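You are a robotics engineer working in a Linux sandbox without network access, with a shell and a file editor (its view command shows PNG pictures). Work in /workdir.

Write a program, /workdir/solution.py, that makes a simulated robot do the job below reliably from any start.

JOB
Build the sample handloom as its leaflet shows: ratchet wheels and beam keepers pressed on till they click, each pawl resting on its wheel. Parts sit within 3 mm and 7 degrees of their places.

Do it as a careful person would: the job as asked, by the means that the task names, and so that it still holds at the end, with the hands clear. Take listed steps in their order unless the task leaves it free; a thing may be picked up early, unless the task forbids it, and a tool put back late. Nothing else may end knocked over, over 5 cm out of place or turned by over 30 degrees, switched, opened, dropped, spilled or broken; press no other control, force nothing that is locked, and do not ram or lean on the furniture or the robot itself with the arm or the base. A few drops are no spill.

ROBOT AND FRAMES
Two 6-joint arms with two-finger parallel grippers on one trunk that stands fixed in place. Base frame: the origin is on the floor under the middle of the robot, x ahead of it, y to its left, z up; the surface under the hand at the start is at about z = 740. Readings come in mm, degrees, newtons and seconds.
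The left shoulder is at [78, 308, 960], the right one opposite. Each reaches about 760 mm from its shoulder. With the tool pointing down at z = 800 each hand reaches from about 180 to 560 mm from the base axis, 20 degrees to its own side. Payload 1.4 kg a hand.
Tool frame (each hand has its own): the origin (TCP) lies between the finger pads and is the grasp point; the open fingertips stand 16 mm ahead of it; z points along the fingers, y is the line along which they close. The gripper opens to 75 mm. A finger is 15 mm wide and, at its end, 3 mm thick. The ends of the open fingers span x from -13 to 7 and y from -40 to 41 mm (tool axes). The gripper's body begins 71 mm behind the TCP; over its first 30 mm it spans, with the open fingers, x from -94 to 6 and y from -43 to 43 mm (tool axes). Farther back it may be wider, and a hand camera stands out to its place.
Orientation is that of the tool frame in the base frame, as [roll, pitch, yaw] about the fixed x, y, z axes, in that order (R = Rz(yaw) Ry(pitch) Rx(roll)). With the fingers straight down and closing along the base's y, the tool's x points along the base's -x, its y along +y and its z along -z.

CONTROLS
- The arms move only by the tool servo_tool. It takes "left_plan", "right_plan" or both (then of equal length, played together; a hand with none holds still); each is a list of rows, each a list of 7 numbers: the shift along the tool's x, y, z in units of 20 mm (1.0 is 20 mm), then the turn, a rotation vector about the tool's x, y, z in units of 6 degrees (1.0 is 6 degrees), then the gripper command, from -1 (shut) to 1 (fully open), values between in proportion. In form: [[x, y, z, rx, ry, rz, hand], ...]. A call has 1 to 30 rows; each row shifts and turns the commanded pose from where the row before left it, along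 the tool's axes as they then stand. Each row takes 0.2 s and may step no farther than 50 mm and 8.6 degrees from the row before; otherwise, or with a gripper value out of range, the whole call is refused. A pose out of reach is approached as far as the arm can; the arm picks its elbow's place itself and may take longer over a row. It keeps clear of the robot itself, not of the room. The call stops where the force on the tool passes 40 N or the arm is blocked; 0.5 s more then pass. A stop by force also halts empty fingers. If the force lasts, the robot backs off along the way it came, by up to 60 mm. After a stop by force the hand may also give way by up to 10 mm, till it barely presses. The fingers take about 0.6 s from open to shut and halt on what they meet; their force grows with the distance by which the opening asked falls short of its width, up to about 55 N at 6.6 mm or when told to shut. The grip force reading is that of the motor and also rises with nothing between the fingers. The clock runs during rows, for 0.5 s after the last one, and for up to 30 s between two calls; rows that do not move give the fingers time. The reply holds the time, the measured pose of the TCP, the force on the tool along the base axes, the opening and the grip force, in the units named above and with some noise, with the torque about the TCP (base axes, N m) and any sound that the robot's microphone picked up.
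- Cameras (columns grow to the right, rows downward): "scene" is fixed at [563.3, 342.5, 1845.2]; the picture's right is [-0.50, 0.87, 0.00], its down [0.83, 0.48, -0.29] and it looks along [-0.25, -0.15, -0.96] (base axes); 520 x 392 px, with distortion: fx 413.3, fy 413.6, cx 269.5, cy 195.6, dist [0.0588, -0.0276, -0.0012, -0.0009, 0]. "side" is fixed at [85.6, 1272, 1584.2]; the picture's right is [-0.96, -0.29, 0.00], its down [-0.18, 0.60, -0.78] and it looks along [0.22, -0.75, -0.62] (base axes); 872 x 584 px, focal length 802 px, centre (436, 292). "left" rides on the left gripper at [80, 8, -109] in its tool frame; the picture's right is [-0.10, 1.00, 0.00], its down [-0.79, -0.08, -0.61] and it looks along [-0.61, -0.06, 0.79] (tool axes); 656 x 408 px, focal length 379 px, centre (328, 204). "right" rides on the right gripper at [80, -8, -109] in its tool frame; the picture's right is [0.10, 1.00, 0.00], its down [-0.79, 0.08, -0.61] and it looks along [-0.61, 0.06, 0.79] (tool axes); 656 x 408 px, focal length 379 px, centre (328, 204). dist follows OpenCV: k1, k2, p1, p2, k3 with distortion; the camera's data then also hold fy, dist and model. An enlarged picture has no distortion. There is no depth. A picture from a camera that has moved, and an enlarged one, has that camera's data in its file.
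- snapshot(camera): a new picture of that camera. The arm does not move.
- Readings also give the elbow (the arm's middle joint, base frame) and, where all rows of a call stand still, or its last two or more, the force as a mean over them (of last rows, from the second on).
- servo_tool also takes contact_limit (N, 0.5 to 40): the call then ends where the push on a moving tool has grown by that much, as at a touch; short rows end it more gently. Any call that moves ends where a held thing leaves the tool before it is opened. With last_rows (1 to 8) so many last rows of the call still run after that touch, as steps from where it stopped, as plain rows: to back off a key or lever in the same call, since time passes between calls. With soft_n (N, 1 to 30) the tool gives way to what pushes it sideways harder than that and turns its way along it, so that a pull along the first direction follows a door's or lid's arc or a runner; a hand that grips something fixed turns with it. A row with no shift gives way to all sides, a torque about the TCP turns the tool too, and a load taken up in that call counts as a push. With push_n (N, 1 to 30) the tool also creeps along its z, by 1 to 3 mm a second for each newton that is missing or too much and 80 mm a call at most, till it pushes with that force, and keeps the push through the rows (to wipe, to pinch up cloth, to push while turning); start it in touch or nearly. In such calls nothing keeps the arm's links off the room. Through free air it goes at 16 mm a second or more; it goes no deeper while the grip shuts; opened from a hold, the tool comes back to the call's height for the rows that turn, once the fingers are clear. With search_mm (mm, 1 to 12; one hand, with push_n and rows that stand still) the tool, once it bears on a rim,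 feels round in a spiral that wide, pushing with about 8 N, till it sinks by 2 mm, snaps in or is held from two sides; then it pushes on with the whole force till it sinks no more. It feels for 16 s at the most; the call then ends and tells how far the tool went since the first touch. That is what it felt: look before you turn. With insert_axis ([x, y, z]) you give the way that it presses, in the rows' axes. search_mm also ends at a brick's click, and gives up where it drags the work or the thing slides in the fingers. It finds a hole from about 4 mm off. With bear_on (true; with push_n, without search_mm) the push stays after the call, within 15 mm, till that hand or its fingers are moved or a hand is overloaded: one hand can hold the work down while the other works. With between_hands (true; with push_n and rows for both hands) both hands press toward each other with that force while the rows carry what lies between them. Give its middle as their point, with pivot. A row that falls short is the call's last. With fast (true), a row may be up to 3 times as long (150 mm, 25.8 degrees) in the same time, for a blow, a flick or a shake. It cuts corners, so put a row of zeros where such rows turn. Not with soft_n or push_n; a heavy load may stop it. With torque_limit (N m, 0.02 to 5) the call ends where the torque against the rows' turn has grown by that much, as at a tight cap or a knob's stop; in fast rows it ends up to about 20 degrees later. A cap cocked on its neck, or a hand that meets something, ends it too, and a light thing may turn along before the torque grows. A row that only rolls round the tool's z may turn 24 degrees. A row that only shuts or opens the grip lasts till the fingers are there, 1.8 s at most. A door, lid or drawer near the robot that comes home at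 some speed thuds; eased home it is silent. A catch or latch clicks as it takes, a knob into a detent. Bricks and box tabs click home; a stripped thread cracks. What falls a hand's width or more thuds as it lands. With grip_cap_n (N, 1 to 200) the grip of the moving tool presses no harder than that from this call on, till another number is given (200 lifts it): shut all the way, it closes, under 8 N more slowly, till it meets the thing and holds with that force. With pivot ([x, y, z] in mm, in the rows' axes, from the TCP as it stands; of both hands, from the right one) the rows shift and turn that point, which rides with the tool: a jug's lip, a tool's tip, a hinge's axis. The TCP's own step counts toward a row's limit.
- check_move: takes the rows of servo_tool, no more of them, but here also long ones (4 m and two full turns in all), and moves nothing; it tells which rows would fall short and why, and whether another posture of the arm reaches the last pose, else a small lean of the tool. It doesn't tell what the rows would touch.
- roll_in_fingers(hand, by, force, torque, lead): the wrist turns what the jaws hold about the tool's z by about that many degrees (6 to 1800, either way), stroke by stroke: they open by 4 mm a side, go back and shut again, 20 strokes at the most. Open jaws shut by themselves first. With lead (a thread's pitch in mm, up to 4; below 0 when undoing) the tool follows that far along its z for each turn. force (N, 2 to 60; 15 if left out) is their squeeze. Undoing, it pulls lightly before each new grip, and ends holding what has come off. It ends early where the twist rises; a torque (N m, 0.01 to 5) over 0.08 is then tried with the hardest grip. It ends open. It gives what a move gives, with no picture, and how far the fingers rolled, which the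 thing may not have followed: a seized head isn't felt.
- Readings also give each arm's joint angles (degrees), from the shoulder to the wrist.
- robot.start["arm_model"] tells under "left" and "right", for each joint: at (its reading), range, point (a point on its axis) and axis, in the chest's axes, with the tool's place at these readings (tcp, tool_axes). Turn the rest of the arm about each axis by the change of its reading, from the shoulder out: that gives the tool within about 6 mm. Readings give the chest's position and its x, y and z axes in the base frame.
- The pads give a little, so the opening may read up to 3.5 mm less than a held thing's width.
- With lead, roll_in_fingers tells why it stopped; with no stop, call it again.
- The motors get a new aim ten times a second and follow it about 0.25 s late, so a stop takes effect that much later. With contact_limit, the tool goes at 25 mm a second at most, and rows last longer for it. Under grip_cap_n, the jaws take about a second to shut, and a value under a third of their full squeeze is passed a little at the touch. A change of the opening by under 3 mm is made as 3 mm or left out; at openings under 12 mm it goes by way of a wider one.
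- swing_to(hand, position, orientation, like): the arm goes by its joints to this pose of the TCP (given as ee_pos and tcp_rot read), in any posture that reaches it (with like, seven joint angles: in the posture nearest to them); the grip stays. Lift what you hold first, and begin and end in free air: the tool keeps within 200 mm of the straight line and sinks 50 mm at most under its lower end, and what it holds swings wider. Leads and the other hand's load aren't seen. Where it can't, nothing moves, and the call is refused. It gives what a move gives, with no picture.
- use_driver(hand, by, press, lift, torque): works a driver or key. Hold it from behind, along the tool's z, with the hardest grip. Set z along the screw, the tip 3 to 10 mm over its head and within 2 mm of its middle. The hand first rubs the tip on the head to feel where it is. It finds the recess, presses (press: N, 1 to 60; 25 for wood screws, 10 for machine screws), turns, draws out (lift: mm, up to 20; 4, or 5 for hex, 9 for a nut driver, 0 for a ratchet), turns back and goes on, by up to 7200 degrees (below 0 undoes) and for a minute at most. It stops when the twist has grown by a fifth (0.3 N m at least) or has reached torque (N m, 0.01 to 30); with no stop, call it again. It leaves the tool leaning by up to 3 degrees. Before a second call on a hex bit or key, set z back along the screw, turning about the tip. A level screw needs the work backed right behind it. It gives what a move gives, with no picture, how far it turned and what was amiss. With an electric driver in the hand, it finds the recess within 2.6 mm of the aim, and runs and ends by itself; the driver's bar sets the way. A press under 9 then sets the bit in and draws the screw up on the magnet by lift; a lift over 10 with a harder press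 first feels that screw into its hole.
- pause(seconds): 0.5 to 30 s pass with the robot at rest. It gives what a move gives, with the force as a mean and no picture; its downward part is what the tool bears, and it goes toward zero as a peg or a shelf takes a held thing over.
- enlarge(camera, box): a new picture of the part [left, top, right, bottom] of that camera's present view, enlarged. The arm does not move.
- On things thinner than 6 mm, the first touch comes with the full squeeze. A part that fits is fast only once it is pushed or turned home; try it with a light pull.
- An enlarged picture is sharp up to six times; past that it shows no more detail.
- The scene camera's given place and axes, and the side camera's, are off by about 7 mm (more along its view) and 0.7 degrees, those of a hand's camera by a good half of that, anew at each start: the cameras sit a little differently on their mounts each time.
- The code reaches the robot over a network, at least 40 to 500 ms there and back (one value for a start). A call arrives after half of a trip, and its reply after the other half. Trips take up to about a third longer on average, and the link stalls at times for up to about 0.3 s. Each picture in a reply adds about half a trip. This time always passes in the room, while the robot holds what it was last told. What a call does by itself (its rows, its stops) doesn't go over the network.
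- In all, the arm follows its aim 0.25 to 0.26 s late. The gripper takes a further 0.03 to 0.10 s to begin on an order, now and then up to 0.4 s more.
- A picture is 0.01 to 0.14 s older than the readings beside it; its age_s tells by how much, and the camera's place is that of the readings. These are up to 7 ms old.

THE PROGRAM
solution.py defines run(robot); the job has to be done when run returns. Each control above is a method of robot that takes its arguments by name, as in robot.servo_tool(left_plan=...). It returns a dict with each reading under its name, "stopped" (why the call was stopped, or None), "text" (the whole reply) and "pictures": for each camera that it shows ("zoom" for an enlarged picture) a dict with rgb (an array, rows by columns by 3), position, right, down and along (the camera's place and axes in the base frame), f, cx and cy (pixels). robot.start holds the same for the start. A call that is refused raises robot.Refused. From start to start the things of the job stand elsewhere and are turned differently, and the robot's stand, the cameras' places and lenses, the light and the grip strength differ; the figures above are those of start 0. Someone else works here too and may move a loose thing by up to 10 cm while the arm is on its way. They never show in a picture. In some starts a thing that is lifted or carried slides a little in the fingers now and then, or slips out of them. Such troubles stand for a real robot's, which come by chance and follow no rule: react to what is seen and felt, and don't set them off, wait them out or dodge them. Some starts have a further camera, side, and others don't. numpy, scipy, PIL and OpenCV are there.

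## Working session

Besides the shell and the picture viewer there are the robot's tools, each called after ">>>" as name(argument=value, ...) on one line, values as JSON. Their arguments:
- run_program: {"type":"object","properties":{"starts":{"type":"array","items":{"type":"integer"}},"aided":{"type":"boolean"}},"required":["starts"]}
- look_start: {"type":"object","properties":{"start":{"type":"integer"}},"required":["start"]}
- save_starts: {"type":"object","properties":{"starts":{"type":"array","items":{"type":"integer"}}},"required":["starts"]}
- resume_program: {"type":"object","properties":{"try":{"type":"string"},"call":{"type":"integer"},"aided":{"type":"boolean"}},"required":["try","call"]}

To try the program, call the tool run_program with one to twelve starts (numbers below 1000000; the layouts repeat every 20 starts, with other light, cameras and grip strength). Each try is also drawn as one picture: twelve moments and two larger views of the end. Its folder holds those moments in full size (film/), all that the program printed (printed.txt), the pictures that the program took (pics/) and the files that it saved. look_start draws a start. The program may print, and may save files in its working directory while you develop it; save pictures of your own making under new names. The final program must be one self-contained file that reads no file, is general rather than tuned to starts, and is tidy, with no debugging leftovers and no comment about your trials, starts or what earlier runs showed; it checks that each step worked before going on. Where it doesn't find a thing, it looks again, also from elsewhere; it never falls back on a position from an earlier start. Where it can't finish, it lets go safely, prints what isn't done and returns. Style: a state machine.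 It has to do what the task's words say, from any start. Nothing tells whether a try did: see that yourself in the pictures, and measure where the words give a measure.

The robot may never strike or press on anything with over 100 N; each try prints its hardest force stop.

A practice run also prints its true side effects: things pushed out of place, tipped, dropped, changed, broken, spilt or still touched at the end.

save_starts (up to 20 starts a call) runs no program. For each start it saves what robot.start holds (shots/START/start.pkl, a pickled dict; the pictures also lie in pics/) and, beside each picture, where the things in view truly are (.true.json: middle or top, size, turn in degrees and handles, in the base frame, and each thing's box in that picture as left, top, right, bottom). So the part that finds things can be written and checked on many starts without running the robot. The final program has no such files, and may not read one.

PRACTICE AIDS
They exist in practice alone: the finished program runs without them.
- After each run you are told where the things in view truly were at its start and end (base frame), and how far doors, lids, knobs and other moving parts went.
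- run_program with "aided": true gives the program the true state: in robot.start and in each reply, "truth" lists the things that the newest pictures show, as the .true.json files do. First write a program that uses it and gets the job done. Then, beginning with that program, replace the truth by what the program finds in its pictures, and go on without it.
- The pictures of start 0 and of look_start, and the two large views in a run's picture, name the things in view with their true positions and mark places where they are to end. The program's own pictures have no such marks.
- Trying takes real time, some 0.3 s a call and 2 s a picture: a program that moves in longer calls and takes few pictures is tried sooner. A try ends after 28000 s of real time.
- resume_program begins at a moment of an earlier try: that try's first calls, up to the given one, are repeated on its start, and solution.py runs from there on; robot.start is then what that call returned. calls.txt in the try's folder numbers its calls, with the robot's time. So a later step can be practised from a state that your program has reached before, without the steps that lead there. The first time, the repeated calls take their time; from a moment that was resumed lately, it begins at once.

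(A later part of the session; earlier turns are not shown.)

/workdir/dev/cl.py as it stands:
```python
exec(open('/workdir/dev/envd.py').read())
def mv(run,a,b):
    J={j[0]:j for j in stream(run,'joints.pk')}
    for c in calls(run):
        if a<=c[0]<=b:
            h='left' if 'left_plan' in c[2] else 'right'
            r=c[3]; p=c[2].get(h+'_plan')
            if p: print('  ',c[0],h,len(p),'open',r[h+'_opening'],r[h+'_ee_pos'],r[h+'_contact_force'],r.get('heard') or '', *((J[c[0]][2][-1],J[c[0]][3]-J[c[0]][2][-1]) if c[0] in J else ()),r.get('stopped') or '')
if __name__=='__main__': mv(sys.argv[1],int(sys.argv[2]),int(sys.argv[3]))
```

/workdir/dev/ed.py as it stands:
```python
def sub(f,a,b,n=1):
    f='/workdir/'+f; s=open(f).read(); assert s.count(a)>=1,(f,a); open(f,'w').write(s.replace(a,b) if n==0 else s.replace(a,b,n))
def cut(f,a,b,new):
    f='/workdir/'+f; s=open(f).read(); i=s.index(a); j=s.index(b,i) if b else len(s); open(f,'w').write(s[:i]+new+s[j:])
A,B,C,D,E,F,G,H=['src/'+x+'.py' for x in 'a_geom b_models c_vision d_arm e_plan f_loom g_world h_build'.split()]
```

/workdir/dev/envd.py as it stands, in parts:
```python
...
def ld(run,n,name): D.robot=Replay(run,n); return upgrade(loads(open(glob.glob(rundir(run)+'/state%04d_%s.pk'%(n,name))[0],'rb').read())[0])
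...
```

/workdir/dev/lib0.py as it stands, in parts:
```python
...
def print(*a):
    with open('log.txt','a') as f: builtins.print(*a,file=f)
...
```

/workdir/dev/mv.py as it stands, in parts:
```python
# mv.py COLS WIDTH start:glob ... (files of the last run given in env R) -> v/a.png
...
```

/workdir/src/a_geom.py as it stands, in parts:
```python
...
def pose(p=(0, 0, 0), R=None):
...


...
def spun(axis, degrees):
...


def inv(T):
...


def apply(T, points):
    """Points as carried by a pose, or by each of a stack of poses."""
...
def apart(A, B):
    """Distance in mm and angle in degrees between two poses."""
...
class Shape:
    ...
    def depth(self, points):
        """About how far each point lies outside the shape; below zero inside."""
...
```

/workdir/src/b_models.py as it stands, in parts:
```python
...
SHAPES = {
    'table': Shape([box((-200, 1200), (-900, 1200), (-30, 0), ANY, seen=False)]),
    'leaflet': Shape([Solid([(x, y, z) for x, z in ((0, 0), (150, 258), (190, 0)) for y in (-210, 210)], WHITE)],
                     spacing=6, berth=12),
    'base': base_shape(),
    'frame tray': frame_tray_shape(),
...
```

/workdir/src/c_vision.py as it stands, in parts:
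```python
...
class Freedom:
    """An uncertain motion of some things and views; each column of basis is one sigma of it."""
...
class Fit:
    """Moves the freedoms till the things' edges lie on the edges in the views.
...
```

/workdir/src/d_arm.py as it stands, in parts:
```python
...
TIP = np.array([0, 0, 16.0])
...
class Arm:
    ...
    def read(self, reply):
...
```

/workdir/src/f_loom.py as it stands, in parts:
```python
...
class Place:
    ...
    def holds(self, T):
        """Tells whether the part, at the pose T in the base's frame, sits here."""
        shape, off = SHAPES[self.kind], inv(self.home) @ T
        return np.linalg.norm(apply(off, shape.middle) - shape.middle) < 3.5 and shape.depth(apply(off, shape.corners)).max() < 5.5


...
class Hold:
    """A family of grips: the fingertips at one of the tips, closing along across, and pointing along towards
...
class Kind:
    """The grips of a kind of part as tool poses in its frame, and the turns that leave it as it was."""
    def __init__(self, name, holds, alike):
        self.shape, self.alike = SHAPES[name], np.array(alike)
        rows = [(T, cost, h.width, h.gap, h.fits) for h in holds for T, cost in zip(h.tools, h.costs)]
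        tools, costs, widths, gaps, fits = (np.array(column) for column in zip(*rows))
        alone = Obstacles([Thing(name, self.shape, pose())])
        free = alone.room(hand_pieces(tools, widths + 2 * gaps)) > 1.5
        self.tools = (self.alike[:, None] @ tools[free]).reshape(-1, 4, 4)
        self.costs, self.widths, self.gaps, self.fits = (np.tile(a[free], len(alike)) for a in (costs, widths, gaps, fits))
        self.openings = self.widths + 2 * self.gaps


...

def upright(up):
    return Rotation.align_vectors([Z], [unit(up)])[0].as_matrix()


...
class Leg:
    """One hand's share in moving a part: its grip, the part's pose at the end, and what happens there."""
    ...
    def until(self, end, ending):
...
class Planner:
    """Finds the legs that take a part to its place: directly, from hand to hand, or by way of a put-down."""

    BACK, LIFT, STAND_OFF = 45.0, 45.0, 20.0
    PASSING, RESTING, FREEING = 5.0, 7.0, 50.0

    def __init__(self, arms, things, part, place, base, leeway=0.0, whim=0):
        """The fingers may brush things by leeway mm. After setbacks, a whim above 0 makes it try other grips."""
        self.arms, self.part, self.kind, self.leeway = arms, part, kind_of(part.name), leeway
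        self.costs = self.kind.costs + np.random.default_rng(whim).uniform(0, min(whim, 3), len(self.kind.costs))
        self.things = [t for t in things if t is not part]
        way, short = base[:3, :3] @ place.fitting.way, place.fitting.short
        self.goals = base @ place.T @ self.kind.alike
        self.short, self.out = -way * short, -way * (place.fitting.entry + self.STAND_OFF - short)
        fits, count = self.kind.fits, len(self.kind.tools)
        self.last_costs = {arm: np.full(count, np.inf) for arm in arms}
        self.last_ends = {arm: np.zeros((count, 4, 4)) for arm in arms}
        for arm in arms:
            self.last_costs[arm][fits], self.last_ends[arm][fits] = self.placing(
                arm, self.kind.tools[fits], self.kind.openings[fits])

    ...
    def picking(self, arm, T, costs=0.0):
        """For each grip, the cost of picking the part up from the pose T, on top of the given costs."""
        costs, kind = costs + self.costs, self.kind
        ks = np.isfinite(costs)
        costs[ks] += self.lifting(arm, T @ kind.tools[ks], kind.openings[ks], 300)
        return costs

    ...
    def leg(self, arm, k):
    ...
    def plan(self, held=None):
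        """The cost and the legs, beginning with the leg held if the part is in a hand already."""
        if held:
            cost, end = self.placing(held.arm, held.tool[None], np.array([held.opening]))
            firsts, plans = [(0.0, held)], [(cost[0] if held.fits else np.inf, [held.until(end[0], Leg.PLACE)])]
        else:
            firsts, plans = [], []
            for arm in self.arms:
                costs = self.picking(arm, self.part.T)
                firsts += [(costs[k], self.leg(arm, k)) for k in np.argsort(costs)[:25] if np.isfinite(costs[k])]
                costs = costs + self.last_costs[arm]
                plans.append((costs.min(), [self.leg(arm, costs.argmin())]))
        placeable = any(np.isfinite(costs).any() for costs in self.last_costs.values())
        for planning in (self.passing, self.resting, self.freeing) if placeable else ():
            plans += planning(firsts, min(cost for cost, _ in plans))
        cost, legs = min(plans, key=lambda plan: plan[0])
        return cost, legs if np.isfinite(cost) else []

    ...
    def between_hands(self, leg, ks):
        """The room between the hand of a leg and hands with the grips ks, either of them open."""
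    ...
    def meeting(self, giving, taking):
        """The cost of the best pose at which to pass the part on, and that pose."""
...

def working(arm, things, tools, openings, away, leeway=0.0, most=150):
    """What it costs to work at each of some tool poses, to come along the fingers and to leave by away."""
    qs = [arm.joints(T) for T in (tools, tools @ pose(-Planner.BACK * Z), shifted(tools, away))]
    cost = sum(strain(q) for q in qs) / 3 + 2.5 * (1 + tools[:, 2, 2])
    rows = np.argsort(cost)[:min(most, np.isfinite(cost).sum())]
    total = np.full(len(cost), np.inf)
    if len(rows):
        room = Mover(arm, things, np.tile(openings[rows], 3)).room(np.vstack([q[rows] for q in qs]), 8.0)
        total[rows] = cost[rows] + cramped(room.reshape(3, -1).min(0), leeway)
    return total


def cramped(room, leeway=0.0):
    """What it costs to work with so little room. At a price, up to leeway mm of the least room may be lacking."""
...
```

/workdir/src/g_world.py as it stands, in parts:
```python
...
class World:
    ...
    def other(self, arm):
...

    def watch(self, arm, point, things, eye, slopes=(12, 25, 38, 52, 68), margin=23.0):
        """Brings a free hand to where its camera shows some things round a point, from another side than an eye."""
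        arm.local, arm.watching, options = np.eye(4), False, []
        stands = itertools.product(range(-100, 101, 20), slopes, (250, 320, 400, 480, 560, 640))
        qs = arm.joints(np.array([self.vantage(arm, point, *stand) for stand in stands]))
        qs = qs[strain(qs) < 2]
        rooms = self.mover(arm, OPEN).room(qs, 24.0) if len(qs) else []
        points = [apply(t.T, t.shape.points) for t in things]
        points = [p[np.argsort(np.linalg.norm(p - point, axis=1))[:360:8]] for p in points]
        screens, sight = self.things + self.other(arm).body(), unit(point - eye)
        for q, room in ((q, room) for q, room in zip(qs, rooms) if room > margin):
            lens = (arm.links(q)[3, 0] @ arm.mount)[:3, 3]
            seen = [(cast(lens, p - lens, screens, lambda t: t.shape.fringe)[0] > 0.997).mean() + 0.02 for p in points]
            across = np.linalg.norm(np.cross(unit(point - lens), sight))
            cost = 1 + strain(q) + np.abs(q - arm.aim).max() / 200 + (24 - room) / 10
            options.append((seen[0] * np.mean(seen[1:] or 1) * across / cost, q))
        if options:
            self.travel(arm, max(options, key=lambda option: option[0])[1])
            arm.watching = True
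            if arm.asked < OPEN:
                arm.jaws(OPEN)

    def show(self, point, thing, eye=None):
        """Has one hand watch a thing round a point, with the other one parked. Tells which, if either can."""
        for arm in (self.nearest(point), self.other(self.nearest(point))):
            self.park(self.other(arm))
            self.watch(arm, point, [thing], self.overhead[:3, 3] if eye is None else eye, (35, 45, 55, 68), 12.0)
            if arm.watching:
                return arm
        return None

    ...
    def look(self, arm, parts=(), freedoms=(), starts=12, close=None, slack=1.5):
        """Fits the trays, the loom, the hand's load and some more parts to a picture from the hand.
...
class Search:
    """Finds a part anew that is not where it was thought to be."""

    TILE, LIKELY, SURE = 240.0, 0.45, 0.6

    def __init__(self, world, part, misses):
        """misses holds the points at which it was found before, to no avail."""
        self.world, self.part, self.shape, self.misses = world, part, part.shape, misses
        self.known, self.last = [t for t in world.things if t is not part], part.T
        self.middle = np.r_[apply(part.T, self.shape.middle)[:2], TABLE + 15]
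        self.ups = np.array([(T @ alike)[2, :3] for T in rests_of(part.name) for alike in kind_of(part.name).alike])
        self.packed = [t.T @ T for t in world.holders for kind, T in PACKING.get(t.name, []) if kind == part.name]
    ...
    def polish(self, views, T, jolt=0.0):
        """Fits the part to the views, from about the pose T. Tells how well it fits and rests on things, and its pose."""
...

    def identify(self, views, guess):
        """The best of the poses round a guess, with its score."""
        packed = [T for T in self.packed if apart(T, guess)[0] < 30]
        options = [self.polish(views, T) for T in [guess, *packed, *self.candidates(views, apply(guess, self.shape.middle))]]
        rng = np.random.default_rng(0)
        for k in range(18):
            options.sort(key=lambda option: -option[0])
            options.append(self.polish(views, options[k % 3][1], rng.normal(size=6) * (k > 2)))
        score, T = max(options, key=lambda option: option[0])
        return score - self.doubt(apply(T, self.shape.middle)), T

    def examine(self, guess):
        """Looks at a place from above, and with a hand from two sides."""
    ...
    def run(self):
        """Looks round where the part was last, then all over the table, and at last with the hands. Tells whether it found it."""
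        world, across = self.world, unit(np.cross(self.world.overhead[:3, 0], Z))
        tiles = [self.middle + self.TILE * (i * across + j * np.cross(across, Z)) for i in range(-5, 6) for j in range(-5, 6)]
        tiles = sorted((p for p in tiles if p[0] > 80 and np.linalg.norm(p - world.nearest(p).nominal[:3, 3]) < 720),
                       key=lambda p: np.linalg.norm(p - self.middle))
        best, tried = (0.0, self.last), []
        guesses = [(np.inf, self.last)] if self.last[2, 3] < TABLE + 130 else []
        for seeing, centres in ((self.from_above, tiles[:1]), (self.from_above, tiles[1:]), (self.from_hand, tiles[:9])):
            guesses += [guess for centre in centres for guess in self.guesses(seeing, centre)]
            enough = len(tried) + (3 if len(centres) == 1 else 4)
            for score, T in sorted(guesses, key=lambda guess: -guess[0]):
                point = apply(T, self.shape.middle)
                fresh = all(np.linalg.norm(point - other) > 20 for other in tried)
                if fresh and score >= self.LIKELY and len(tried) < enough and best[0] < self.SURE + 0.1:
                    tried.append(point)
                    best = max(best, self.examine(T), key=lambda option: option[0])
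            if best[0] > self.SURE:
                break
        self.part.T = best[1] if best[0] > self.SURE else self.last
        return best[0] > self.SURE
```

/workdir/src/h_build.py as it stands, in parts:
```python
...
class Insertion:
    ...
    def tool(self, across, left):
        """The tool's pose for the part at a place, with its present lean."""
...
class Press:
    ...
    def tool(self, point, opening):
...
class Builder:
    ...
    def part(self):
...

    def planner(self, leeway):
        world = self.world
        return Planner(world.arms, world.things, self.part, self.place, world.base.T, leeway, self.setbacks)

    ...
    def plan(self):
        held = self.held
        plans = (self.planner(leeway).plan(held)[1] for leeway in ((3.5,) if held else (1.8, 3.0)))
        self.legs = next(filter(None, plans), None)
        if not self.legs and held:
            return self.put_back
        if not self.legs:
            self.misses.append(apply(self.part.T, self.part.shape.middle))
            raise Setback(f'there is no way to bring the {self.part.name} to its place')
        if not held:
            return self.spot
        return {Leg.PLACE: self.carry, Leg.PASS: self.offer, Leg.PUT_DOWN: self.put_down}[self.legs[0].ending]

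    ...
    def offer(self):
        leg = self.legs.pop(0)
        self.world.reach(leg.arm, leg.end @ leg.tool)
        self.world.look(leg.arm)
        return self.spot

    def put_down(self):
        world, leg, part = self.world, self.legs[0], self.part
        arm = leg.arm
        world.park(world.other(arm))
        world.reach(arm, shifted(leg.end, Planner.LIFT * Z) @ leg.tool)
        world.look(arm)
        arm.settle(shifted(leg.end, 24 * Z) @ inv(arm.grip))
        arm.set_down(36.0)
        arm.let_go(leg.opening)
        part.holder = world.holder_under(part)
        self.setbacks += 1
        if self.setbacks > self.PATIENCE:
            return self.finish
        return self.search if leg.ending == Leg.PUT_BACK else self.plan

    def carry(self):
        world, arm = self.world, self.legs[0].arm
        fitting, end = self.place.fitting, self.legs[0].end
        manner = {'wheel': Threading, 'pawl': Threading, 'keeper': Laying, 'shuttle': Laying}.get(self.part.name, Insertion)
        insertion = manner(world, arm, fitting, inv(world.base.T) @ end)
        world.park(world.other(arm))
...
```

```bash
cd /workdir && python3 dev/cl.py 052_start98 316 372 | cut -c1-110; R=052 python3 dev/mv.py 3 420 98:330 98:333 98:341 98:355 98:361 98:407 98:483 98:499 98:i396 2>&1 | tail -1 ; ls runs/052_start98/f01[2][0-9]*
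```

```text
   316 left 3 open 9.7 [354.7, 668.0, 794.4] [-2.3, -1.5, 0.2]  [ 49.3  52.6  69.9  51.1  -6.7 -56.6] [-0.1  0
   317 left 1 open 9.7 [354.7, 668.0, 794.4] [-2.2, -1.8, 0.3]  [ 49.3  52.6  69.9  51.1  -6.7 -56.6] [-0.1  0
   318 left 6 open 9.7 [353.6, 665.1, 830.1] [0.9, 0.3, -2.0]  [ 49.2  49.5  65.1  59.1  -6.7 -56.4] [-0.1  1.
   320 left 19 open 9.5 [429.4, 306.5, 921.5] [7.2, 0.8, 0.4]  [ 0.2 23.6 87.7 59.6  1.6 -1.8] [ 0.1  0.7 -0.3
   321 left 5 open 33.5 [429.4, 307.0, 921.4] [1.0, 0.0, -1.7]  [ 0.2 23.6 87.7 59.6  1.6 -1.8] [ 0.   0.7 -0.
   322 left 3 open 9.2 [429.4, 307.3, 921.2] [0.4, -0.1, 0.5]  [ 0.2 23.6 87.7 59.6  1.6 -1.8] [ 0.1  0.7 -0.3
   323 right 1 open 75.1 [37.9, -580.2, 1044.4] [-0.2, -0.3, 0.8]  [-94.8 -14.7 105.   59.7   0.4   0.1] [ 0.2
   324 right 3 open 75.1 [37.7, -580.1, 1044.4] [-0.3, -0.3, 0.3]  [-94.8 -14.7 105.   59.7   0.4   0.1] [ 0.2
   325 left 1 open 9.2 [429.4, 307.3, 921.2] [0.2, 0.0, 0.6]  [ 0.3 24.3 87.5 59.9  1.3 -1.9] [ 0. -0.  0. -0.
   326 left 3 open 9.2 [429.4, 307.3, 921.2] [0.6, 0.7, -0.3]  [ 0.3 24.3 87.5 59.9  1.3 -1.9] [ 0. -0.  0. -0
   332 left 6 open 9.7 [368.3, 240.6, 899.4] [3.2, 8.0, 6.8]  [-17.2  23.2  99.1  61.8  -2.   18.8] [ 2.  -1.9
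   334 right 29 open 75.1 [400.5, -144.7, 960.1] [-1.9, -0.5, -0.2]  [ 6.3 20.1 95.1 66.7 58.6 95.4] [-0.3 -0.
   335 left 9 open 9.7 [320.5, 177.9, 881.7] [-1.7, 12.8, 10.8]  [-13.2  20.5 105.9  53.7 -13.8  13.2] [ 0.1 -
   336 left 3 open 9.7 [321.2, 176.6, 881.8] [-7.4, 12.8, 9.6]  [-13.2  20.5 105.9  53.7 -13.8  13.2] [-0.  -0
   337 left 2 open 9.7 [329.1, 175.9, 878.7] [-10.5, 13.7, 7.5]  [-13.2  20.5 105.9  53.7 -13.8  13.2] [-0.4 -
   338 left 1 open 9.7 [330.3, 177.2, 878.3] [-9.0, 11.0, 7.8]  [-13.2  20.5 105.9  53.7 -13.8  13.2] [-0.4 -0
   339 left 1 open 9.7 [332.0, 177.0, 878.2] [-6.8, 10.1, 7.5]  [-13.2  20.5 105.9  53.7 -13.8  13.2] [-0.4 -0
   346 right 1 open 75.1 [400.4, -145.8, 960.6] [3.2, -1.3, 0.5]  [ 6.  20.  95.2 66.8 58.5 95.5] [-0.2 -0.  -
   347 right 3 open 75.1 [400.2, -145.5, 960.4] [0.1, -0.6, 0.0]  [ 6.  20.  95.2 66.8 58.5 95.5] [-0.1  0.  -
   348 left 4 open 9.7 [331.4, 172.4, 880.4] [-8.5, 9.7, 9.2]  [-13.7  20.4 106.6  54.9 -15.9  13.1] [-0.3  0.
   349 left 3 open 9.7 [331.2, 171.6, 880.7] [-6.5, 10.3, 9.6]  [-13.7  20.4 106.6  54.9 -15.9  13.1] [-0.3 -0
   358 right 29 open 75.1 [35.8, -579.4, 1044.8] [-1.2, 1.2, -3.7]  [-95. -15. 105.  60.   0.   0.] [-0.1  0.4
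   359 left 30 open 9.5 [461.3, 623.5, 799.1] [5.4, 5.2, 6.6]  
   360 left 1 open 9.5 [461.6, 620.8, 797.0] [1.6, 3.8, 12.1]  [ 49.2  49.7  64.9  59.2  -6.9 -56.4] [ -7.9   
   362 left 10 open 9.5 [377.2, 655.9, 802.8] [0.8, -5.1, 5.9]  [ 49.   50.9  68.1  54.8  -6.5 -56.1] [-1.7  1
   363 left 2 open 9.5 [351.5, 663.3, 804.7] [-1.8, -5.1, 2.9]  [ 49.   50.9  68.1  54.8  -6.5 -56.1] [ 0.1  1
   364 left 1 open 9.5 [346.0, 663.9, 805.9] [2.3, -2.2, 1.7]  [ 49.   50.9  68.1  54.8  -6.5 -56.1] [ 0.   1.
   365 left 1 open 9.5 [346.9, 664.1, 806.3] [4.0, 2.1, 0.7]  [ 49.   50.9  68.1  54.8  -6.5 -56.1] [-0.   1.2
   366 left 1 open 9.5 [347.4, 664.3, 808.3] [7.6, 7.3, -1.0]  [ 49.   50.9  68.1  54.8  -6.5 -56.1] [ 0.2  0.
   367 left 3 open 9.5 [347.0, 665.1, 805.5] [1.9, 0.8, 3.0]  [ 49.   51.8  69.3  52.7  -6.5 -56.1] [ 0.3 -0.1
   368 left 1 open 9.5 [347.0, 665.2, 805.2] [2.3, 0.1, 4.3]  [ 49.1  52.1  69.6  52.   -6.5 -56.1] [ 0.3 -0.4
   369 left 1 open 9.5 [346.9, 665.1, 804.9] [-2.3, -4.6, 5.2]  [ 49.1  52.4  69.9  51.4  -6.5 -56.1] [ 0.3 -1
   370 left 3 open 9.5 [346.0, 665.1, 805.7] [3.3, 0.5, 2.5]  [ 49.3  51.6  70.   53.5  -5.6 -56.2] [ 0.1 -0.1
   371 left 3 open 24.6 [335.4, 661.8, 799.5] [-1.2, -2.3, -0.2]  [ 49.3  51.6  70.   53.5  -5.6 -56.2] [0.4 0
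   372 left 6 open 24.6 [330.0, 662.2, 838.6] [-0.5, -1.2, -1.4]  [ 49.8  47.8  66.4  60.8  -5.6 -56.7] [ 0.4 
runs/052_start98/f0120_483.jpg
runs/052_start98/f0121_486.jpg
runs/052_start98/f0122_497.jpg
runs/052_start98/f0123_499.jpg
runs/052_start98/f0124_502.jpg
runs/052_start98/f0124_503.jpg
runs/052_start98/f0124_504.jpg
runs/052_start98/f0125_537.jpg
runs/052_start98/f0125_538.jpg
runs/052_start98/f0125_539.jpg
runs/052_start98/f0126_543.jpg
runs/052_start98/f0127_555.jpg
runs/052_start98/f0128_557.jpg
runs/052_start98/f0129_562.jpg
runs/052_start98/f0129_563.jpg
runs/052_start98/f0129_564.jpg
```

```bash
cd /workdir && R=052 python3 dev/mv.py 3 420 98:330 98:333 98:341 98:355 98:361 98:407 98:499 98:502 98:504; grep -E "ATTEMPT|measure|hover" runs/052_start98/log.txt | awk '$1>480 && $1<700' | cut -c1-170 | head -12
```

```text
504     measure shift [ 1.  -0.2 -0.4] at [ 4.5 -5.1 49.2] tilt [ -0.6 -11.6  -0.4] F [ 5.5  4.  -1.6] 
506     hover [-1 -1] at [ 3.1 -0.8 45.7] tilt [ -0.2 -11.9  -0.1] F [ 0.2 -0.5 -1. ] 
533     ATTEMPT rail True
567     measure shift [1.3 0.1 0.5] at [-4.4 12.6 49.8] tilt [-0.1 11.4 -0.1] F [-2.1  4.3 -2.4] 
569     hover [ 1 -1] at [-2.5  0.4 45.5] tilt [-0.  11.9  0.2] F [-3.4  6.4  0. ] 
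632     ATTEMPT rail False
638     measure shift [ 0.8 -0.3  0. ] at [ 3.3  0.1 48.4] tilt [  0.5 -10.2   0.2] F [-1.2  4.8 -2.2] 
641     hover [-1 -1] at [ 3.  -0.4 45.6] tilt [ -0.  -11.8   0.1] F [ 1.  -0.7 -1. ] 
```

View /workdir/v/a.png

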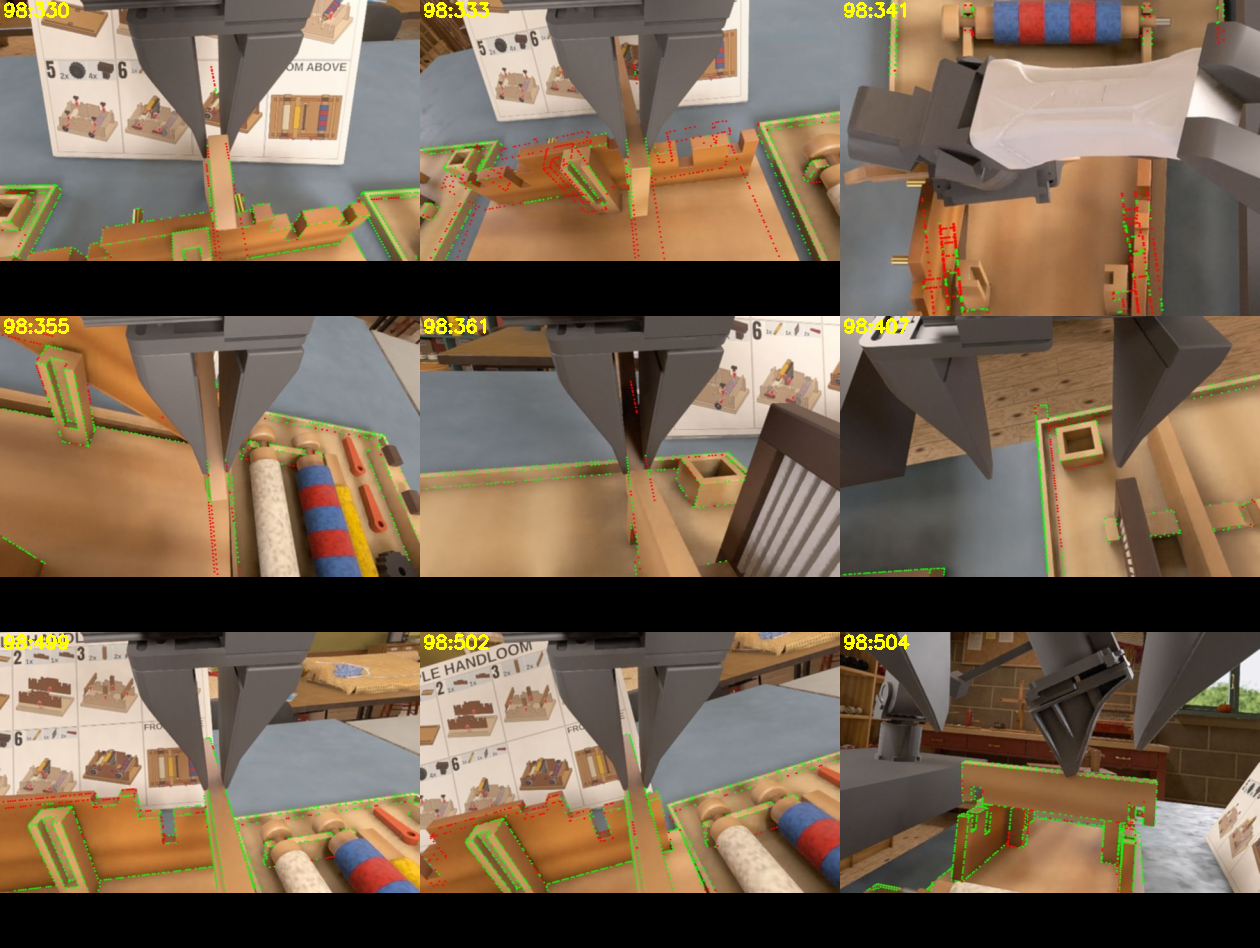

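```bash
cd /workdir && grep -E "EXAMINE|==|PLAN" runs/052_start111/log.txt | awk '$1>=467 && $1<=720' | cut -c1-170 | sed -E 's/ +/ /g; s/clock.*//' | tr '\n' ';' | cut -c1-1800; R=052 python3 dev/mv.py 1 1200 111:i517 111:i509; sed -n '/^class Marks/,/^def hunt/p' src/c_vision.py
```

```text
469 == recover post ;476 == weigh post ;477 == plan post ;477 PLAN post 7.8 [('left', 'put down')];477 == put_down post ;490 == plan post ;490 PLAN post 0.4 [('left', 'place')];490 == spot post ;493 == recover post ;497 == search post ;509 EXAMINE ('0.45', 'from', array([356.8, 606.9, 761.2]), 'to', array([431.6, 572.6, 825.9]), 'up', [0.58, 0.48, -0.66]);517 EXAMINE ('0.85', 'from', array([351.9, 590.2, 769.8]), 'to', array([353. , 598.8, 755. ]), 'up', [-0.08, -0.95, 0.3]);517 == plan post ;517 PLAN post 70.6 [('left', 'put down')];517 == spot post ;520 == grasp post ;528 == weigh post ;529 == plan post ;529 PLAN post 65.4 [('left', 'put down')];529 == put_down post ;545 == plan post ;545 PLAN post 10.9 [('left', 'put down')];545 == spot post ;551 == grasp post ;559 == weigh post ;560 == plan post ;560 PLAN post 9.2 [('left', 'put down')];560 == put_down post ;576 == plan post ;576 PLAN post 0.9 [('left', 'place')];576 == spot post ;579 == grasp post ;587 == weigh post ;588 == plan post ;588 PLAN post 0.0 [('left', 'place')];588 == carry post ;591 == insert post ;645 == release post ;647 == check post ;650 == choose post ;650 == plan rail ;650 PLAN rail 0.1 [('left', 'place')];650 == spot rail ;658 == grasp rail ;670 == weigh rail ;671 == plan rail ;671 PLAN rail 0.0 [('left', 'place')];671 == carry rail ;674 == insert rail ;
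class Marks:
    """Points on the edges of one thing that a view shows, and the edges found across them."""

    PEAKS = 6

    def __init__(self, view, thing, scene, most):
        self.view, self.thing, self.scene = view, thing, scene + view.screens
        points, tangents = thing.shape.outline(apply(inv(thing.T), view.eye))
        points, tangents = apply(thing.T, points), tangents @ thing.T[:3, :3].T
        pixels, depth = view.project(points)
        ahead = view.project(points + 0.1 * tangents)[0] - pixels
        pace = np.linalg.norm(ahead, axis=1) * 10 * thing.shape.spacing
        keep = np.flatnonzero((depth > 40) & view.shows(pixels) & (pace > 0.25 * thing.shape.spacing * view.f / depth))
        keep = keep[(keep * 0.618034) % 1 < pace[keep] / 4]
        keep = keep[(keep * 0.414214) % 1 < 3 * most / max(len(keep), 1)]
        first = cast(view.eye, points[keep] - view.eye, self.scene, lambda t: -0.1 if t is thing else t.shape.fringe)[0]
        keep = keep[first > 1 - 1.0 / depth[keep]]
        keep = keep[(keep * 0.732051) % 1 < most / max(len(keep), 1)]
        self.points, self.pixels, self.depth = points[keep], pixels[keep], depth[keep]
        self.tangent = unit(ahead[keep]) if len(keep) else ahead[keep]
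        self.normal = self.tangent[:, ::-1] * [-1, 1]
        self.noise = np.hypot(0.6, 0.2 * view.f / self.depth)

    def pull(self):
        """Pixels across the edge for each mm that a point moves."""
        back = -(self.normal * (self.pixels - self.view.centre)).sum(1, keepdims=True)
        return np.hstack([self.normal * self.view.f, back]) / self.depth[:, None] @ self.view.T[:3, :3].T

    def slopes(self, freedoms):
        pull, columns = self.pull(), []
        for freedom in freedoms:
            sign = (self.thing in freedom.members) - (self.view in freedom.members)
            columns.append(sign * np.einsum('ni,nik->nk', pull, freedom.speeds(self.points)))
        return np.hstack(columns)

    def search(self, reach):
        """Finds the likeliest edges up to so many pixels to either side of each point."""
        view, reach = self.view, reach.astype(int)[:, None] + 4
        steps = np.arange(-reach.max(), reach.max() + 1)
        line = self.pixels[:, None] + steps[:, None] * self.normal[:, None]
        rgb = sum(view.sample(line + k * self.tangent[:, None]) for k in (-3, -1, 1, 3)) / 4
        change = np.linalg.norm(rgb[:, 2:] - rgb[:, :-2], axis=2)
        strength = (change / (rgb[:, 1:-1].mean(2) + 30))[:, 2:-2]
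        left, middle, right = change[:, 1:-3], change[:, 2:-2], change[:, 3:-1]
        weight = strength ** 2 / (strength ** 2 + 0.07 ** 2) * (0.7 + 0.3 * np.minimum(strength / 0.4, 1))
        weight *= (middle > left) & (middle >= right) & view.shows(line[:, 3:-3]) & (np.abs(steps[3:-3]) < reach - 2)
        self.sides = [cast(view.eye, view.rays(self.pixels + k * self.normal), self.scene)[1] for k in (-2.5, 2.5)]
        for colours, beside in zip(self.sides, (rgb[:, :-6], rgb[:, 6:])):
            weight *= 0.12 + 0.88 * likeness(beside, colours[:, None])
        offset = steps[3:-3] + 0.5 * (left - right) / np.minimum(left - 2 * middle + right, -1e-3)
        best = np.argsort(-weight * (1.3 - np.abs(steps[3:-3]) / reach), axis=1)[:, :self.PEAKS]
        self.offsets, self.weights = (np.take_along_axis(a, best, 1) for a in (offset, weight))


class Fit:
    """Moves the freedoms till the things' edges lie on the edges in the views.

    scene holds everything that may hide an edge; support tells afterwards, for each thing, the share
    of its edge points that found an edge, and count how many of them were in view."""

    ALIKE = 5.0

    def __init__(self, views, things, scene, freedoms, starts=48, most=260):
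        self.freedoms = freedoms
        self.cuts = np.cumsum([0] + [f.basis.shape[1] for f in freedoms])
        self.amounts, self.spread = np.concatenate([f.amounts for f in freedoms]), np.eye(self.cuts[-1])
        self.support, self.count, self.score = dict.fromkeys(things, 0.0), dict.fromkeys(things, 0), 0.0
        for scale, tries in ((1.0, starts), (0.25, starts // 4), (0.0, 0)):
            self.marks = [m for m in (Marks(v, t, scene, most) for v in views for t in things) if len(m.points)]
            if self.marks:
                self.settle(scale, tries + 1)

    def settle(self, scale, tries):
        slopes = [m.slopes(self.freedoms) for m in self.marks]
        for marks, J in zip(self.marks, slopes):
            doubt = np.linalg.norm(J, axis=1)
            marks.search(np.clip(3 * scale * np.maximum(doubt, np.percentile(doubt, 85)) + 4 * marks.noise.mean(), 5, 110))
        J = np.vstack(slopes)
        offsets, weights, noise = (np.concatenate([getattr(m, a) for m in self.marks]).astype(np.float32)
                                   for a in ('offsets', 'weights', 'noise'))
        doubt = scale * np.linalg.norm(J, axis=1)

        def match(steps, width):
            miss = offsets - (steps @ J.T).astype(np.float32)[:, :, None]
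            near = weights * np.exp(-0.5 * np.minimum((miss / width[:, None].astype(np.float32)) ** 2, 50))
            total = near.sum(2)
            merit = np.log1p(near.max(2) / 0.15).sum(1) / self.ALIKE - 0.5 * ((self.amounts + steps) ** 2).sum(1)
            return (near * miss).sum(2) / (total + 1e-9), total / (total + 0.15), merit

        steps = np.random.default_rng(0).normal(size=(8 * tries, J.shape[1])) * scale
        steps = steps[np.argsort(-match(steps, noise + 0.3 * doubt)[2])[:tries]]
        steps[0] = 0
        for stage, share in enumerate((0.35, 0.25, 0.18, 0.12, 0.08, 0.05, 0.03, 0.015, 0, 0, 0)):
            width = 1.3 * noise + share * doubt
            miss, trust, merit = match(steps, width)
            if stage in (4, 7):
                best = np.argsort(-merit)[:max(1, len(steps) // 2)]
                steps, miss, trust = steps[best], miss[best], trust[best]
            weighted = (trust / (self.ALIKE * (0.7 * width) ** 2))[:, None, :] * J.T
            firm = weighted @ J + np.eye(J.shape[1])
            steps = steps + np.linalg.solve(firm, weighted @ miss[:, :, None] - (self.amounts + steps)[:, :, None])[..., 0]
        miss, trust, merit = match(steps, 1.3 * noise)
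        best = merit.argmax()
        self.amounts, self.spread, self.score = self.amounts + steps[best], np.linalg.inv(firm[best]), merit[best]
        for freedom, amounts in zip(self.freedoms, np.split(steps[best], self.cuts[1:-1])):
            freedom.move(amounts)
        cuts = np.cumsum([len(m.points) for m in self.marks])[:-1]
        for marks, misses, trusts in zip(self.marks, np.split(miss[best], cuts), np.split(trust[best], cuts)):
            marks.miss, marks.trust = misses, trusts
        for thing in self.support:
            found = np.concatenate([m.trust > 0.55 for m in self.marks if m.thing is thing] + [[]])
            self.support[thing], self.count[thing] = found.sum() / max(len(found), 1), len(found)

    def hides(self, thing):
        """Whether too little of a thing is in view to tell anything by."""
        return self.count[thing] < 25

    def share(self, things):
        """The support of some things together."""
        return sum(self.support[t] * self.count[t] for t in things) / max(sum(self.count[t] for t in things), 1)

    def shares(self, thing, least):
        """The support of a thing in each view that shows at least so many of its edge points."""
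        return {m.view: (m.trust > 0.55).mean() for m in self.marks if m.thing is thing and len(m.trust) >= least}


def stencil(group, T, eye, level, cell, half):
    """The colours of a group of shapes at the pose T, as the eye sees them against a level, round T."""
    labels = np.zeros((2 * half + 1, 2 * half + 1), np.uint8)
    solids = [(apply(T @ local, s.corners), s.colour) for shape, local in group for s in shape.solids]
    for corners, colour in sorted(solids, key=lambda s: s[0][:, 2].max()):
        cells = ((eye + (corners - eye) * (level - eye[2]) / (corners[:, 2:] - eye[2]) - T[:3, 3])[:, :2] / cell + half)
        cv2.fillConvexPoly(labels, cv2.convexHull((cells * 8).astype(np.int32)), int(colour), shift=3)
    return labels


def hunt(view, group, screens, centre, span, cell, yaws, count):
```

View /workdir/v/a.png

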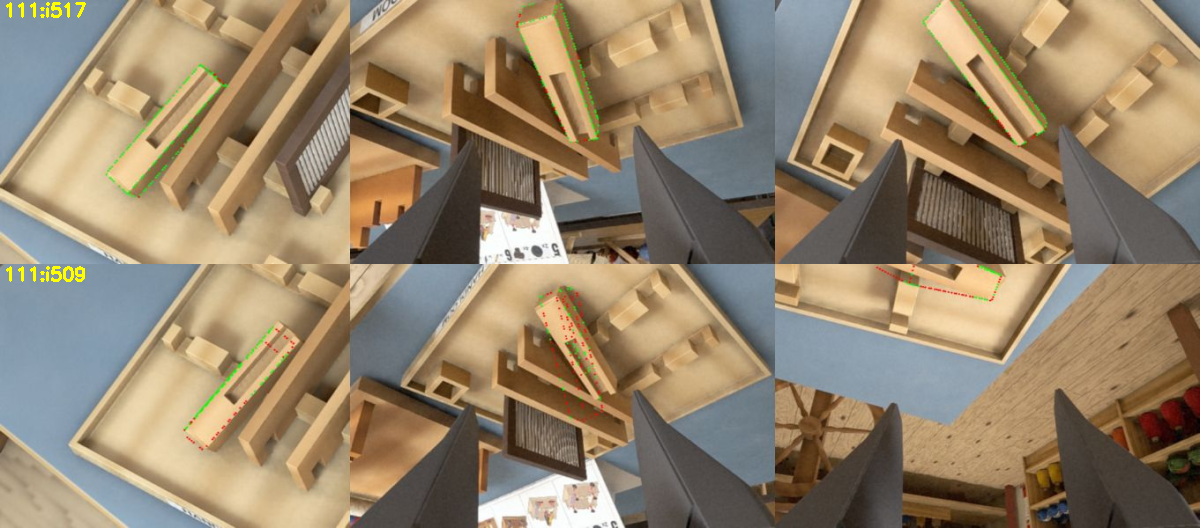

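```bash
cd /workdir && cp -r src src_old13 && cat > dev/e1.py <<'E'
exec(open('/workdir/dev/ed.py').read())
# ---- grips for fallen parts
sub(F,'''        self.shape, self.alike = SHAPES[name], np.array(alike)
''','''        self.shape, self.holds, self.alike = SHAPES[name], holds, np.array(alike)
''')
sub(F,'''def upright(up):''','''# More places to grip a part that has fallen: the way across, the width, and the values of x, y and z between the pads.
FALLEN = {
    'side': [(X, 30.8, (-107, 107), (0,), (70, 75)), (X, 53.4, (-118.3, 118.3), (0,), (63, 72)),
             (Y, 12, range(-105, 106, 35), (0,), (25, 50))],
    'rail': [(Y, 10, (0, 30, 60), (0,), (22,)), (Y, 10, (85,), (0,), (31,)), (Z, 44, (0, 25, 48, 68, 97.5), (0,), (22,))],
    'post': [(X, 24, (0,), (0,), range(11, 101, 11)), (Y, 20, (0,), (0,), (11, 21, 31))],
    'heddle': [(Y, 10, (0, 25, 50), (0,), (10, 80)), (Y, 10, (54,), (0,), (30, 45, 60))],
    'shuttle': [(Y, 21.6, (68, 88), (0,), (0,)), (Z, 10, (68, 88), (0,), (0,))],
}


@functools.cache
def fallen_kind_of(name):
    kind = kind_of(name)
    holds = [Hold([point + 2.5 * towards], across, towards, width, range(-40, 41, 10), 3.0, False,
                  2 + np.linalg.norm(point - kind.shape.middle) / 60)
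             for across, width, *values in FALLEN[name.split()[-1]] for point in itertools.product(*values)
             for towards in (s * np.roll(across, k) for s in (-1, 1) for k in (1, 2))]
    return Kind(name, kind.holds + holds, kind.alike)


def upright(up):''')
sub(F,'''    PASSING, RESTING, FREEING = 5.0, 7.0, 50.0
''','''    PASSING, RESTING, FREEING = 5.0, 7.0, 50.0
    CHOICE, kind_of = 25, staticmethod(kind_of)
''')
sub(F,"self.kind, self.leeway = arms, part, kind_of(part.name), leeway","self.kind, self.leeway = arms, part, self.kind_of(part.name), leeway")
sub(F,"kind.openings[ks], 300)","kind.openings[ks], 12 * self.CHOICE)")
sub(F,"np.argsort(costs)[:25] if","np.argsort(costs)[:self.CHOICE] if")
sub(F,'''def working(arm,''','''class Salvager(Planner):
    """Plans for a fallen part, with more grips. The other hand may hold it till the first one has taken it anew."""

    CHOICE, kind_of = 70, staticmethod(fallen_kind_of)

    def freeing(self, firsts, limit):
        plans, every = [], np.arange(len(self.costs))
        for cost, first in sorted(firsts, key=lambda first: first[0])[:24:8] if np.isinf(limit) else []:
            helper, lasts = next(a for a in self.arms if a is not first.arm), self.costs + self.last_costs[first.arm]
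            last = self.leg(first.arm, lasts.argmin())
            costs = cost + lasts.min() + self.costs + sum(cramped(self.between_hands(leg, every) - 1) for leg in (first, last))
            for k in np.argsort(costs)[:min(12, np.isfinite(costs).sum())]:
                helping = self.leg(helper, k)
                effort, end = self.meeting(first, helping)
                if np.isfinite(effort):
                    plans.append((costs[k] + effort + self.meeting(helping, last)[0], [first.until(end, Leg.PASS), helping]))
        return plans + super().freeing(firsts, min([limit, *(cost for cost, _ in plans)]))


def working(arm,''')
sub(F,'''        shape, off = SHAPES[self.kind], inv(self.home) @ T
        return np.linalg.norm(apply(off, shape.middle) - shape.middle) < 3.5 and shape.depth(apply(off, shape.corners)).max() < 5.5''',
'''        shape, off = SHAPES[self.kind], inv(self.home) @ T
        near = np.linalg.norm(apply(off, shape.middle) - shape.middle) < 3.5 and shape.depth(apply(off, shape.corners)).max() < 5.5
        return near and min(apart(off, alike)[1] for alike in kind_of(self.kind).alike) < 30''')
sub(H,'''    def planner(self, leeway):
        world = self.world
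        return Planner(world.arms,''','''    def planner(self, leeway, manner=Planner):
        world = self.world
        return manner(world.arms,''')
sub(H,'''        plans = (self.planner(leeway).plan(held)[1] for leeway in ((3.5,) if held else (1.8, 3.0)))
        self.legs = next(filter(None, plans), None)
''','''        if self.setbacks > self.PATIENCE:
            return self.give_up
        for leeway in (3.5,) if held else (1.8, 3.0):
            cost, self.legs = self.planner(leeway).plan(held)
            if cost > Planner.FREEING and self.part.name.split()[-1] in FALLEN:
                cost, self.legs = self.planner(leeway, Salvager).plan(held)
            if self.legs:
                break
''')
sub(H,'''        self.world.look(leg.arm)
        return self.spot''','''        self.world.look(leg.arm)
        self.setbacks += not self.legs[0].fits
        return self.spot''')
# ---- looking
sub(G,'''    def watch(self, arm, point, things, eye, slopes=(12, 25, 38, 52, 68), margin=23.0):''','''    def watch(self, arm, point, things, eye, slopes=(12, 25, 38, 52, 68), nearest=250, margin=23.0):''')
sub(G,"slopes, (250, 320, 400, 480, 560, 640))","slopes, np.arange(nearest, 680, 78))")
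sub(G,"(35, 45, 55, 68), 12.0)","(35, 45, 55, 68),\n                       max(250, 2.8 * thing.shape.reach), 12.0)")
sub(G,"TILE, LIKELY, SURE = 240.0, 0.45, 0.6","TILE, LIKELY, ENOUGH, SURE = 240.0, 0.45, 0.57, 0.72")
sub(G,"best[0] < self.SURE + 0.1","best[0] < self.SURE")
sub(G,'''        self.part.T = best[1] if best[0] > self.SURE else self.last
        return best[0] > self.SURE''','''        self.part.T = best[1] if best[0] > self.ENOUGH else self.last
        return best[0] > self.ENOUGH''')
sub(G,'''    def identify(self, views, guess):''','''    def evidence(self, views, T):
        """How many more of the part's edge points find an edge than do not, with the part at a pose."""
        self.part.T, cameras = T, [view.T for view in views]
        fit = Fit(views, [self.part], self.world.things, [Freedom([v], v.eye, 0.5, 0) for v in views], 4, 2000)
        for view, camera in zip(views, cameras):
            view.T = camera
        return (2 * fit.support[self.part] - 1) * fit.count[self.part]

    def right_way_round(self, views, T):
        """Only a groove or a notch tells some turns of a long part from each other. Tells the best one, with its score."""
        flips = pose(), pose(2 * self.shape.middle[2] * Z) @ spun(Y, 180)
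        options = [self.polish(views, T @ spun(Z, degrees) @ flip) for degrees in range(0, 360, 90) for flip in flips]
        least = max(score for score, _ in options) - 0.2
        return max((self.polish(views, T) for score, T in options if score > least), key=lambda option: self.evidence(views, option[1]))

    def identify(self, views, guess):''')
sub(G,'''        score, T = max(options, key=lambda option: option[0])
        return score - self.doubt''','''        score, T = max(options, key=lambda option: option[0])
        if self.shape.reach > 50:
            score, T = self.right_way_round(views, T)
        return score - self.doubt''')
E
python3 dev/e1.py; cat dev/idt.py; cat > dev/t.py <<'E'
exec(open('/workdir/dev/envd.py').read())
log=lambda *a:0
for r,n in ((100,93),(110,75),(116,234),(103,491),(105,272),(98,1808),(114,869),(111,517)):
    b=ld('052_start%d'%r,n,'plan'); t0=time.time(); b.setbacks=1; p=b.planner(1.8,Salvager); k=p.kind
    print(r,b.part.name,[(a.name,'pick',int(np.isfinite(p.picking(a,b.part.T)).sum())) for a in p.arms],len(k.tools))
    c,legs=p.plan()
    print('   %.1f'%c,[(l.arm.name,l.ending,apply(l.tool,TIP),l.tool[:3,2],l.width) for l in legs],'%.0fs'%(time.time()-t0))
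E
python3 dev/t.py 2>&1 | cut -c1-260 | sed 's/array//g'
```

```text
exec(open('/workdir/dev/envd.py').read())
def ident(f):
    D.robot=Replay(f.split('/')[-2]); s,pack,guess,truth=loads(open(f,'rb').read()); views=[]
    for d,png in pack:
        v=View.__new__(View); v.__dict__.update(d); v.rgb=cv2.imdecode(png,1).astype(np.float32); views.append(v)
    return s,views,guess
100 plain side [('left', 'pick', 12), ('right', 'pick', 2)] 746
   11.1 [('left', 'pass', ([-118.3,    2.5,   63. ]), ([0. , 0.9, 0.5]), np.float64(53.4)), ('right', 'place', ([12.,  0., 77.]), ([-0.6,  0. , -0.8]), np.float64(12.0))] 2s
110 plain side [('left', 'pick', 2), ('right', 'pick', 0)] 746
   9.1 [('left', 'pass', ([-118.3,    0. ,   74.5]), ([0. , 0.6, 0.8]), np.float64(53.4)), ('right', 'place', ([107.,   3.,  73.]), ([0., 1., 0.]), np.float64(30.8))] 2s
116 pinned side [('left', 'pick', 36), ('right', 'pick', 0)] 708
   3.1 [('left', 'pass', ([-107.,   -3.,   73.]), ([ 0. , -0.9, -0.3]), np.float64(30.8)), ('right', 'place', ([107.,  -3.,  73.]), ([ 0., -1.,  0.]), np.float64(30.8))] 4s
103 rail [('left', 'pick', 24), ('right', 'pick', 0)] 970
   12.8 [('left', 'pass', ([97.5, -2.5, 22. ]), ([ 0.2, -1. ,  0. ]), np.int64(44)), ('right', 'place', ([-25.,   0.,  24.]), ([ 0.9, -0. , -0.5]), np.int64(10))] 2s
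105 post [('left', 'pick', 16), ('right', 'pick', 0)] 824
   16.8 [('left', 'put down', ([ 0. ,  2.5, 66. ]), ([ 0. ,  0.9, -0.5]), np.int64(24))] 1s
98 rail [('left', 'pick', 18), ('right', 'pick', 0)] 970
   7.7 [('left', 'pass', ([-68. ,   2.5,  22. ]), ([0.3, 0.9, 0. ]), np.int64(44)), ('right', 'place', ([55. ,  2.5, 22. ]), ([-0.5,  0.9,  0. ]), np.int64(44))] 5s
114 post [('left', 'pick', 3), ('right', 'pick', 0)] 824
   31.0 [('left', 'put down', ([ 0. ,  2.5, 66. ]), ([ 0. ,  0.9, -0.3]), np.int64(24))] 1s
111 post [('left', 'pick', 48), ('right', 'pick', 0)] 824
   9.3 [('left', 'pass', ([ 0. ,  2.5, 11. ]), ([ 0. ,  1. , -0.2]), np.int64(24)), ('right', 'place', ([ 0.,  0., 40.]), ([ 0., -1., -0.]), np.int64(24))] 4s
```

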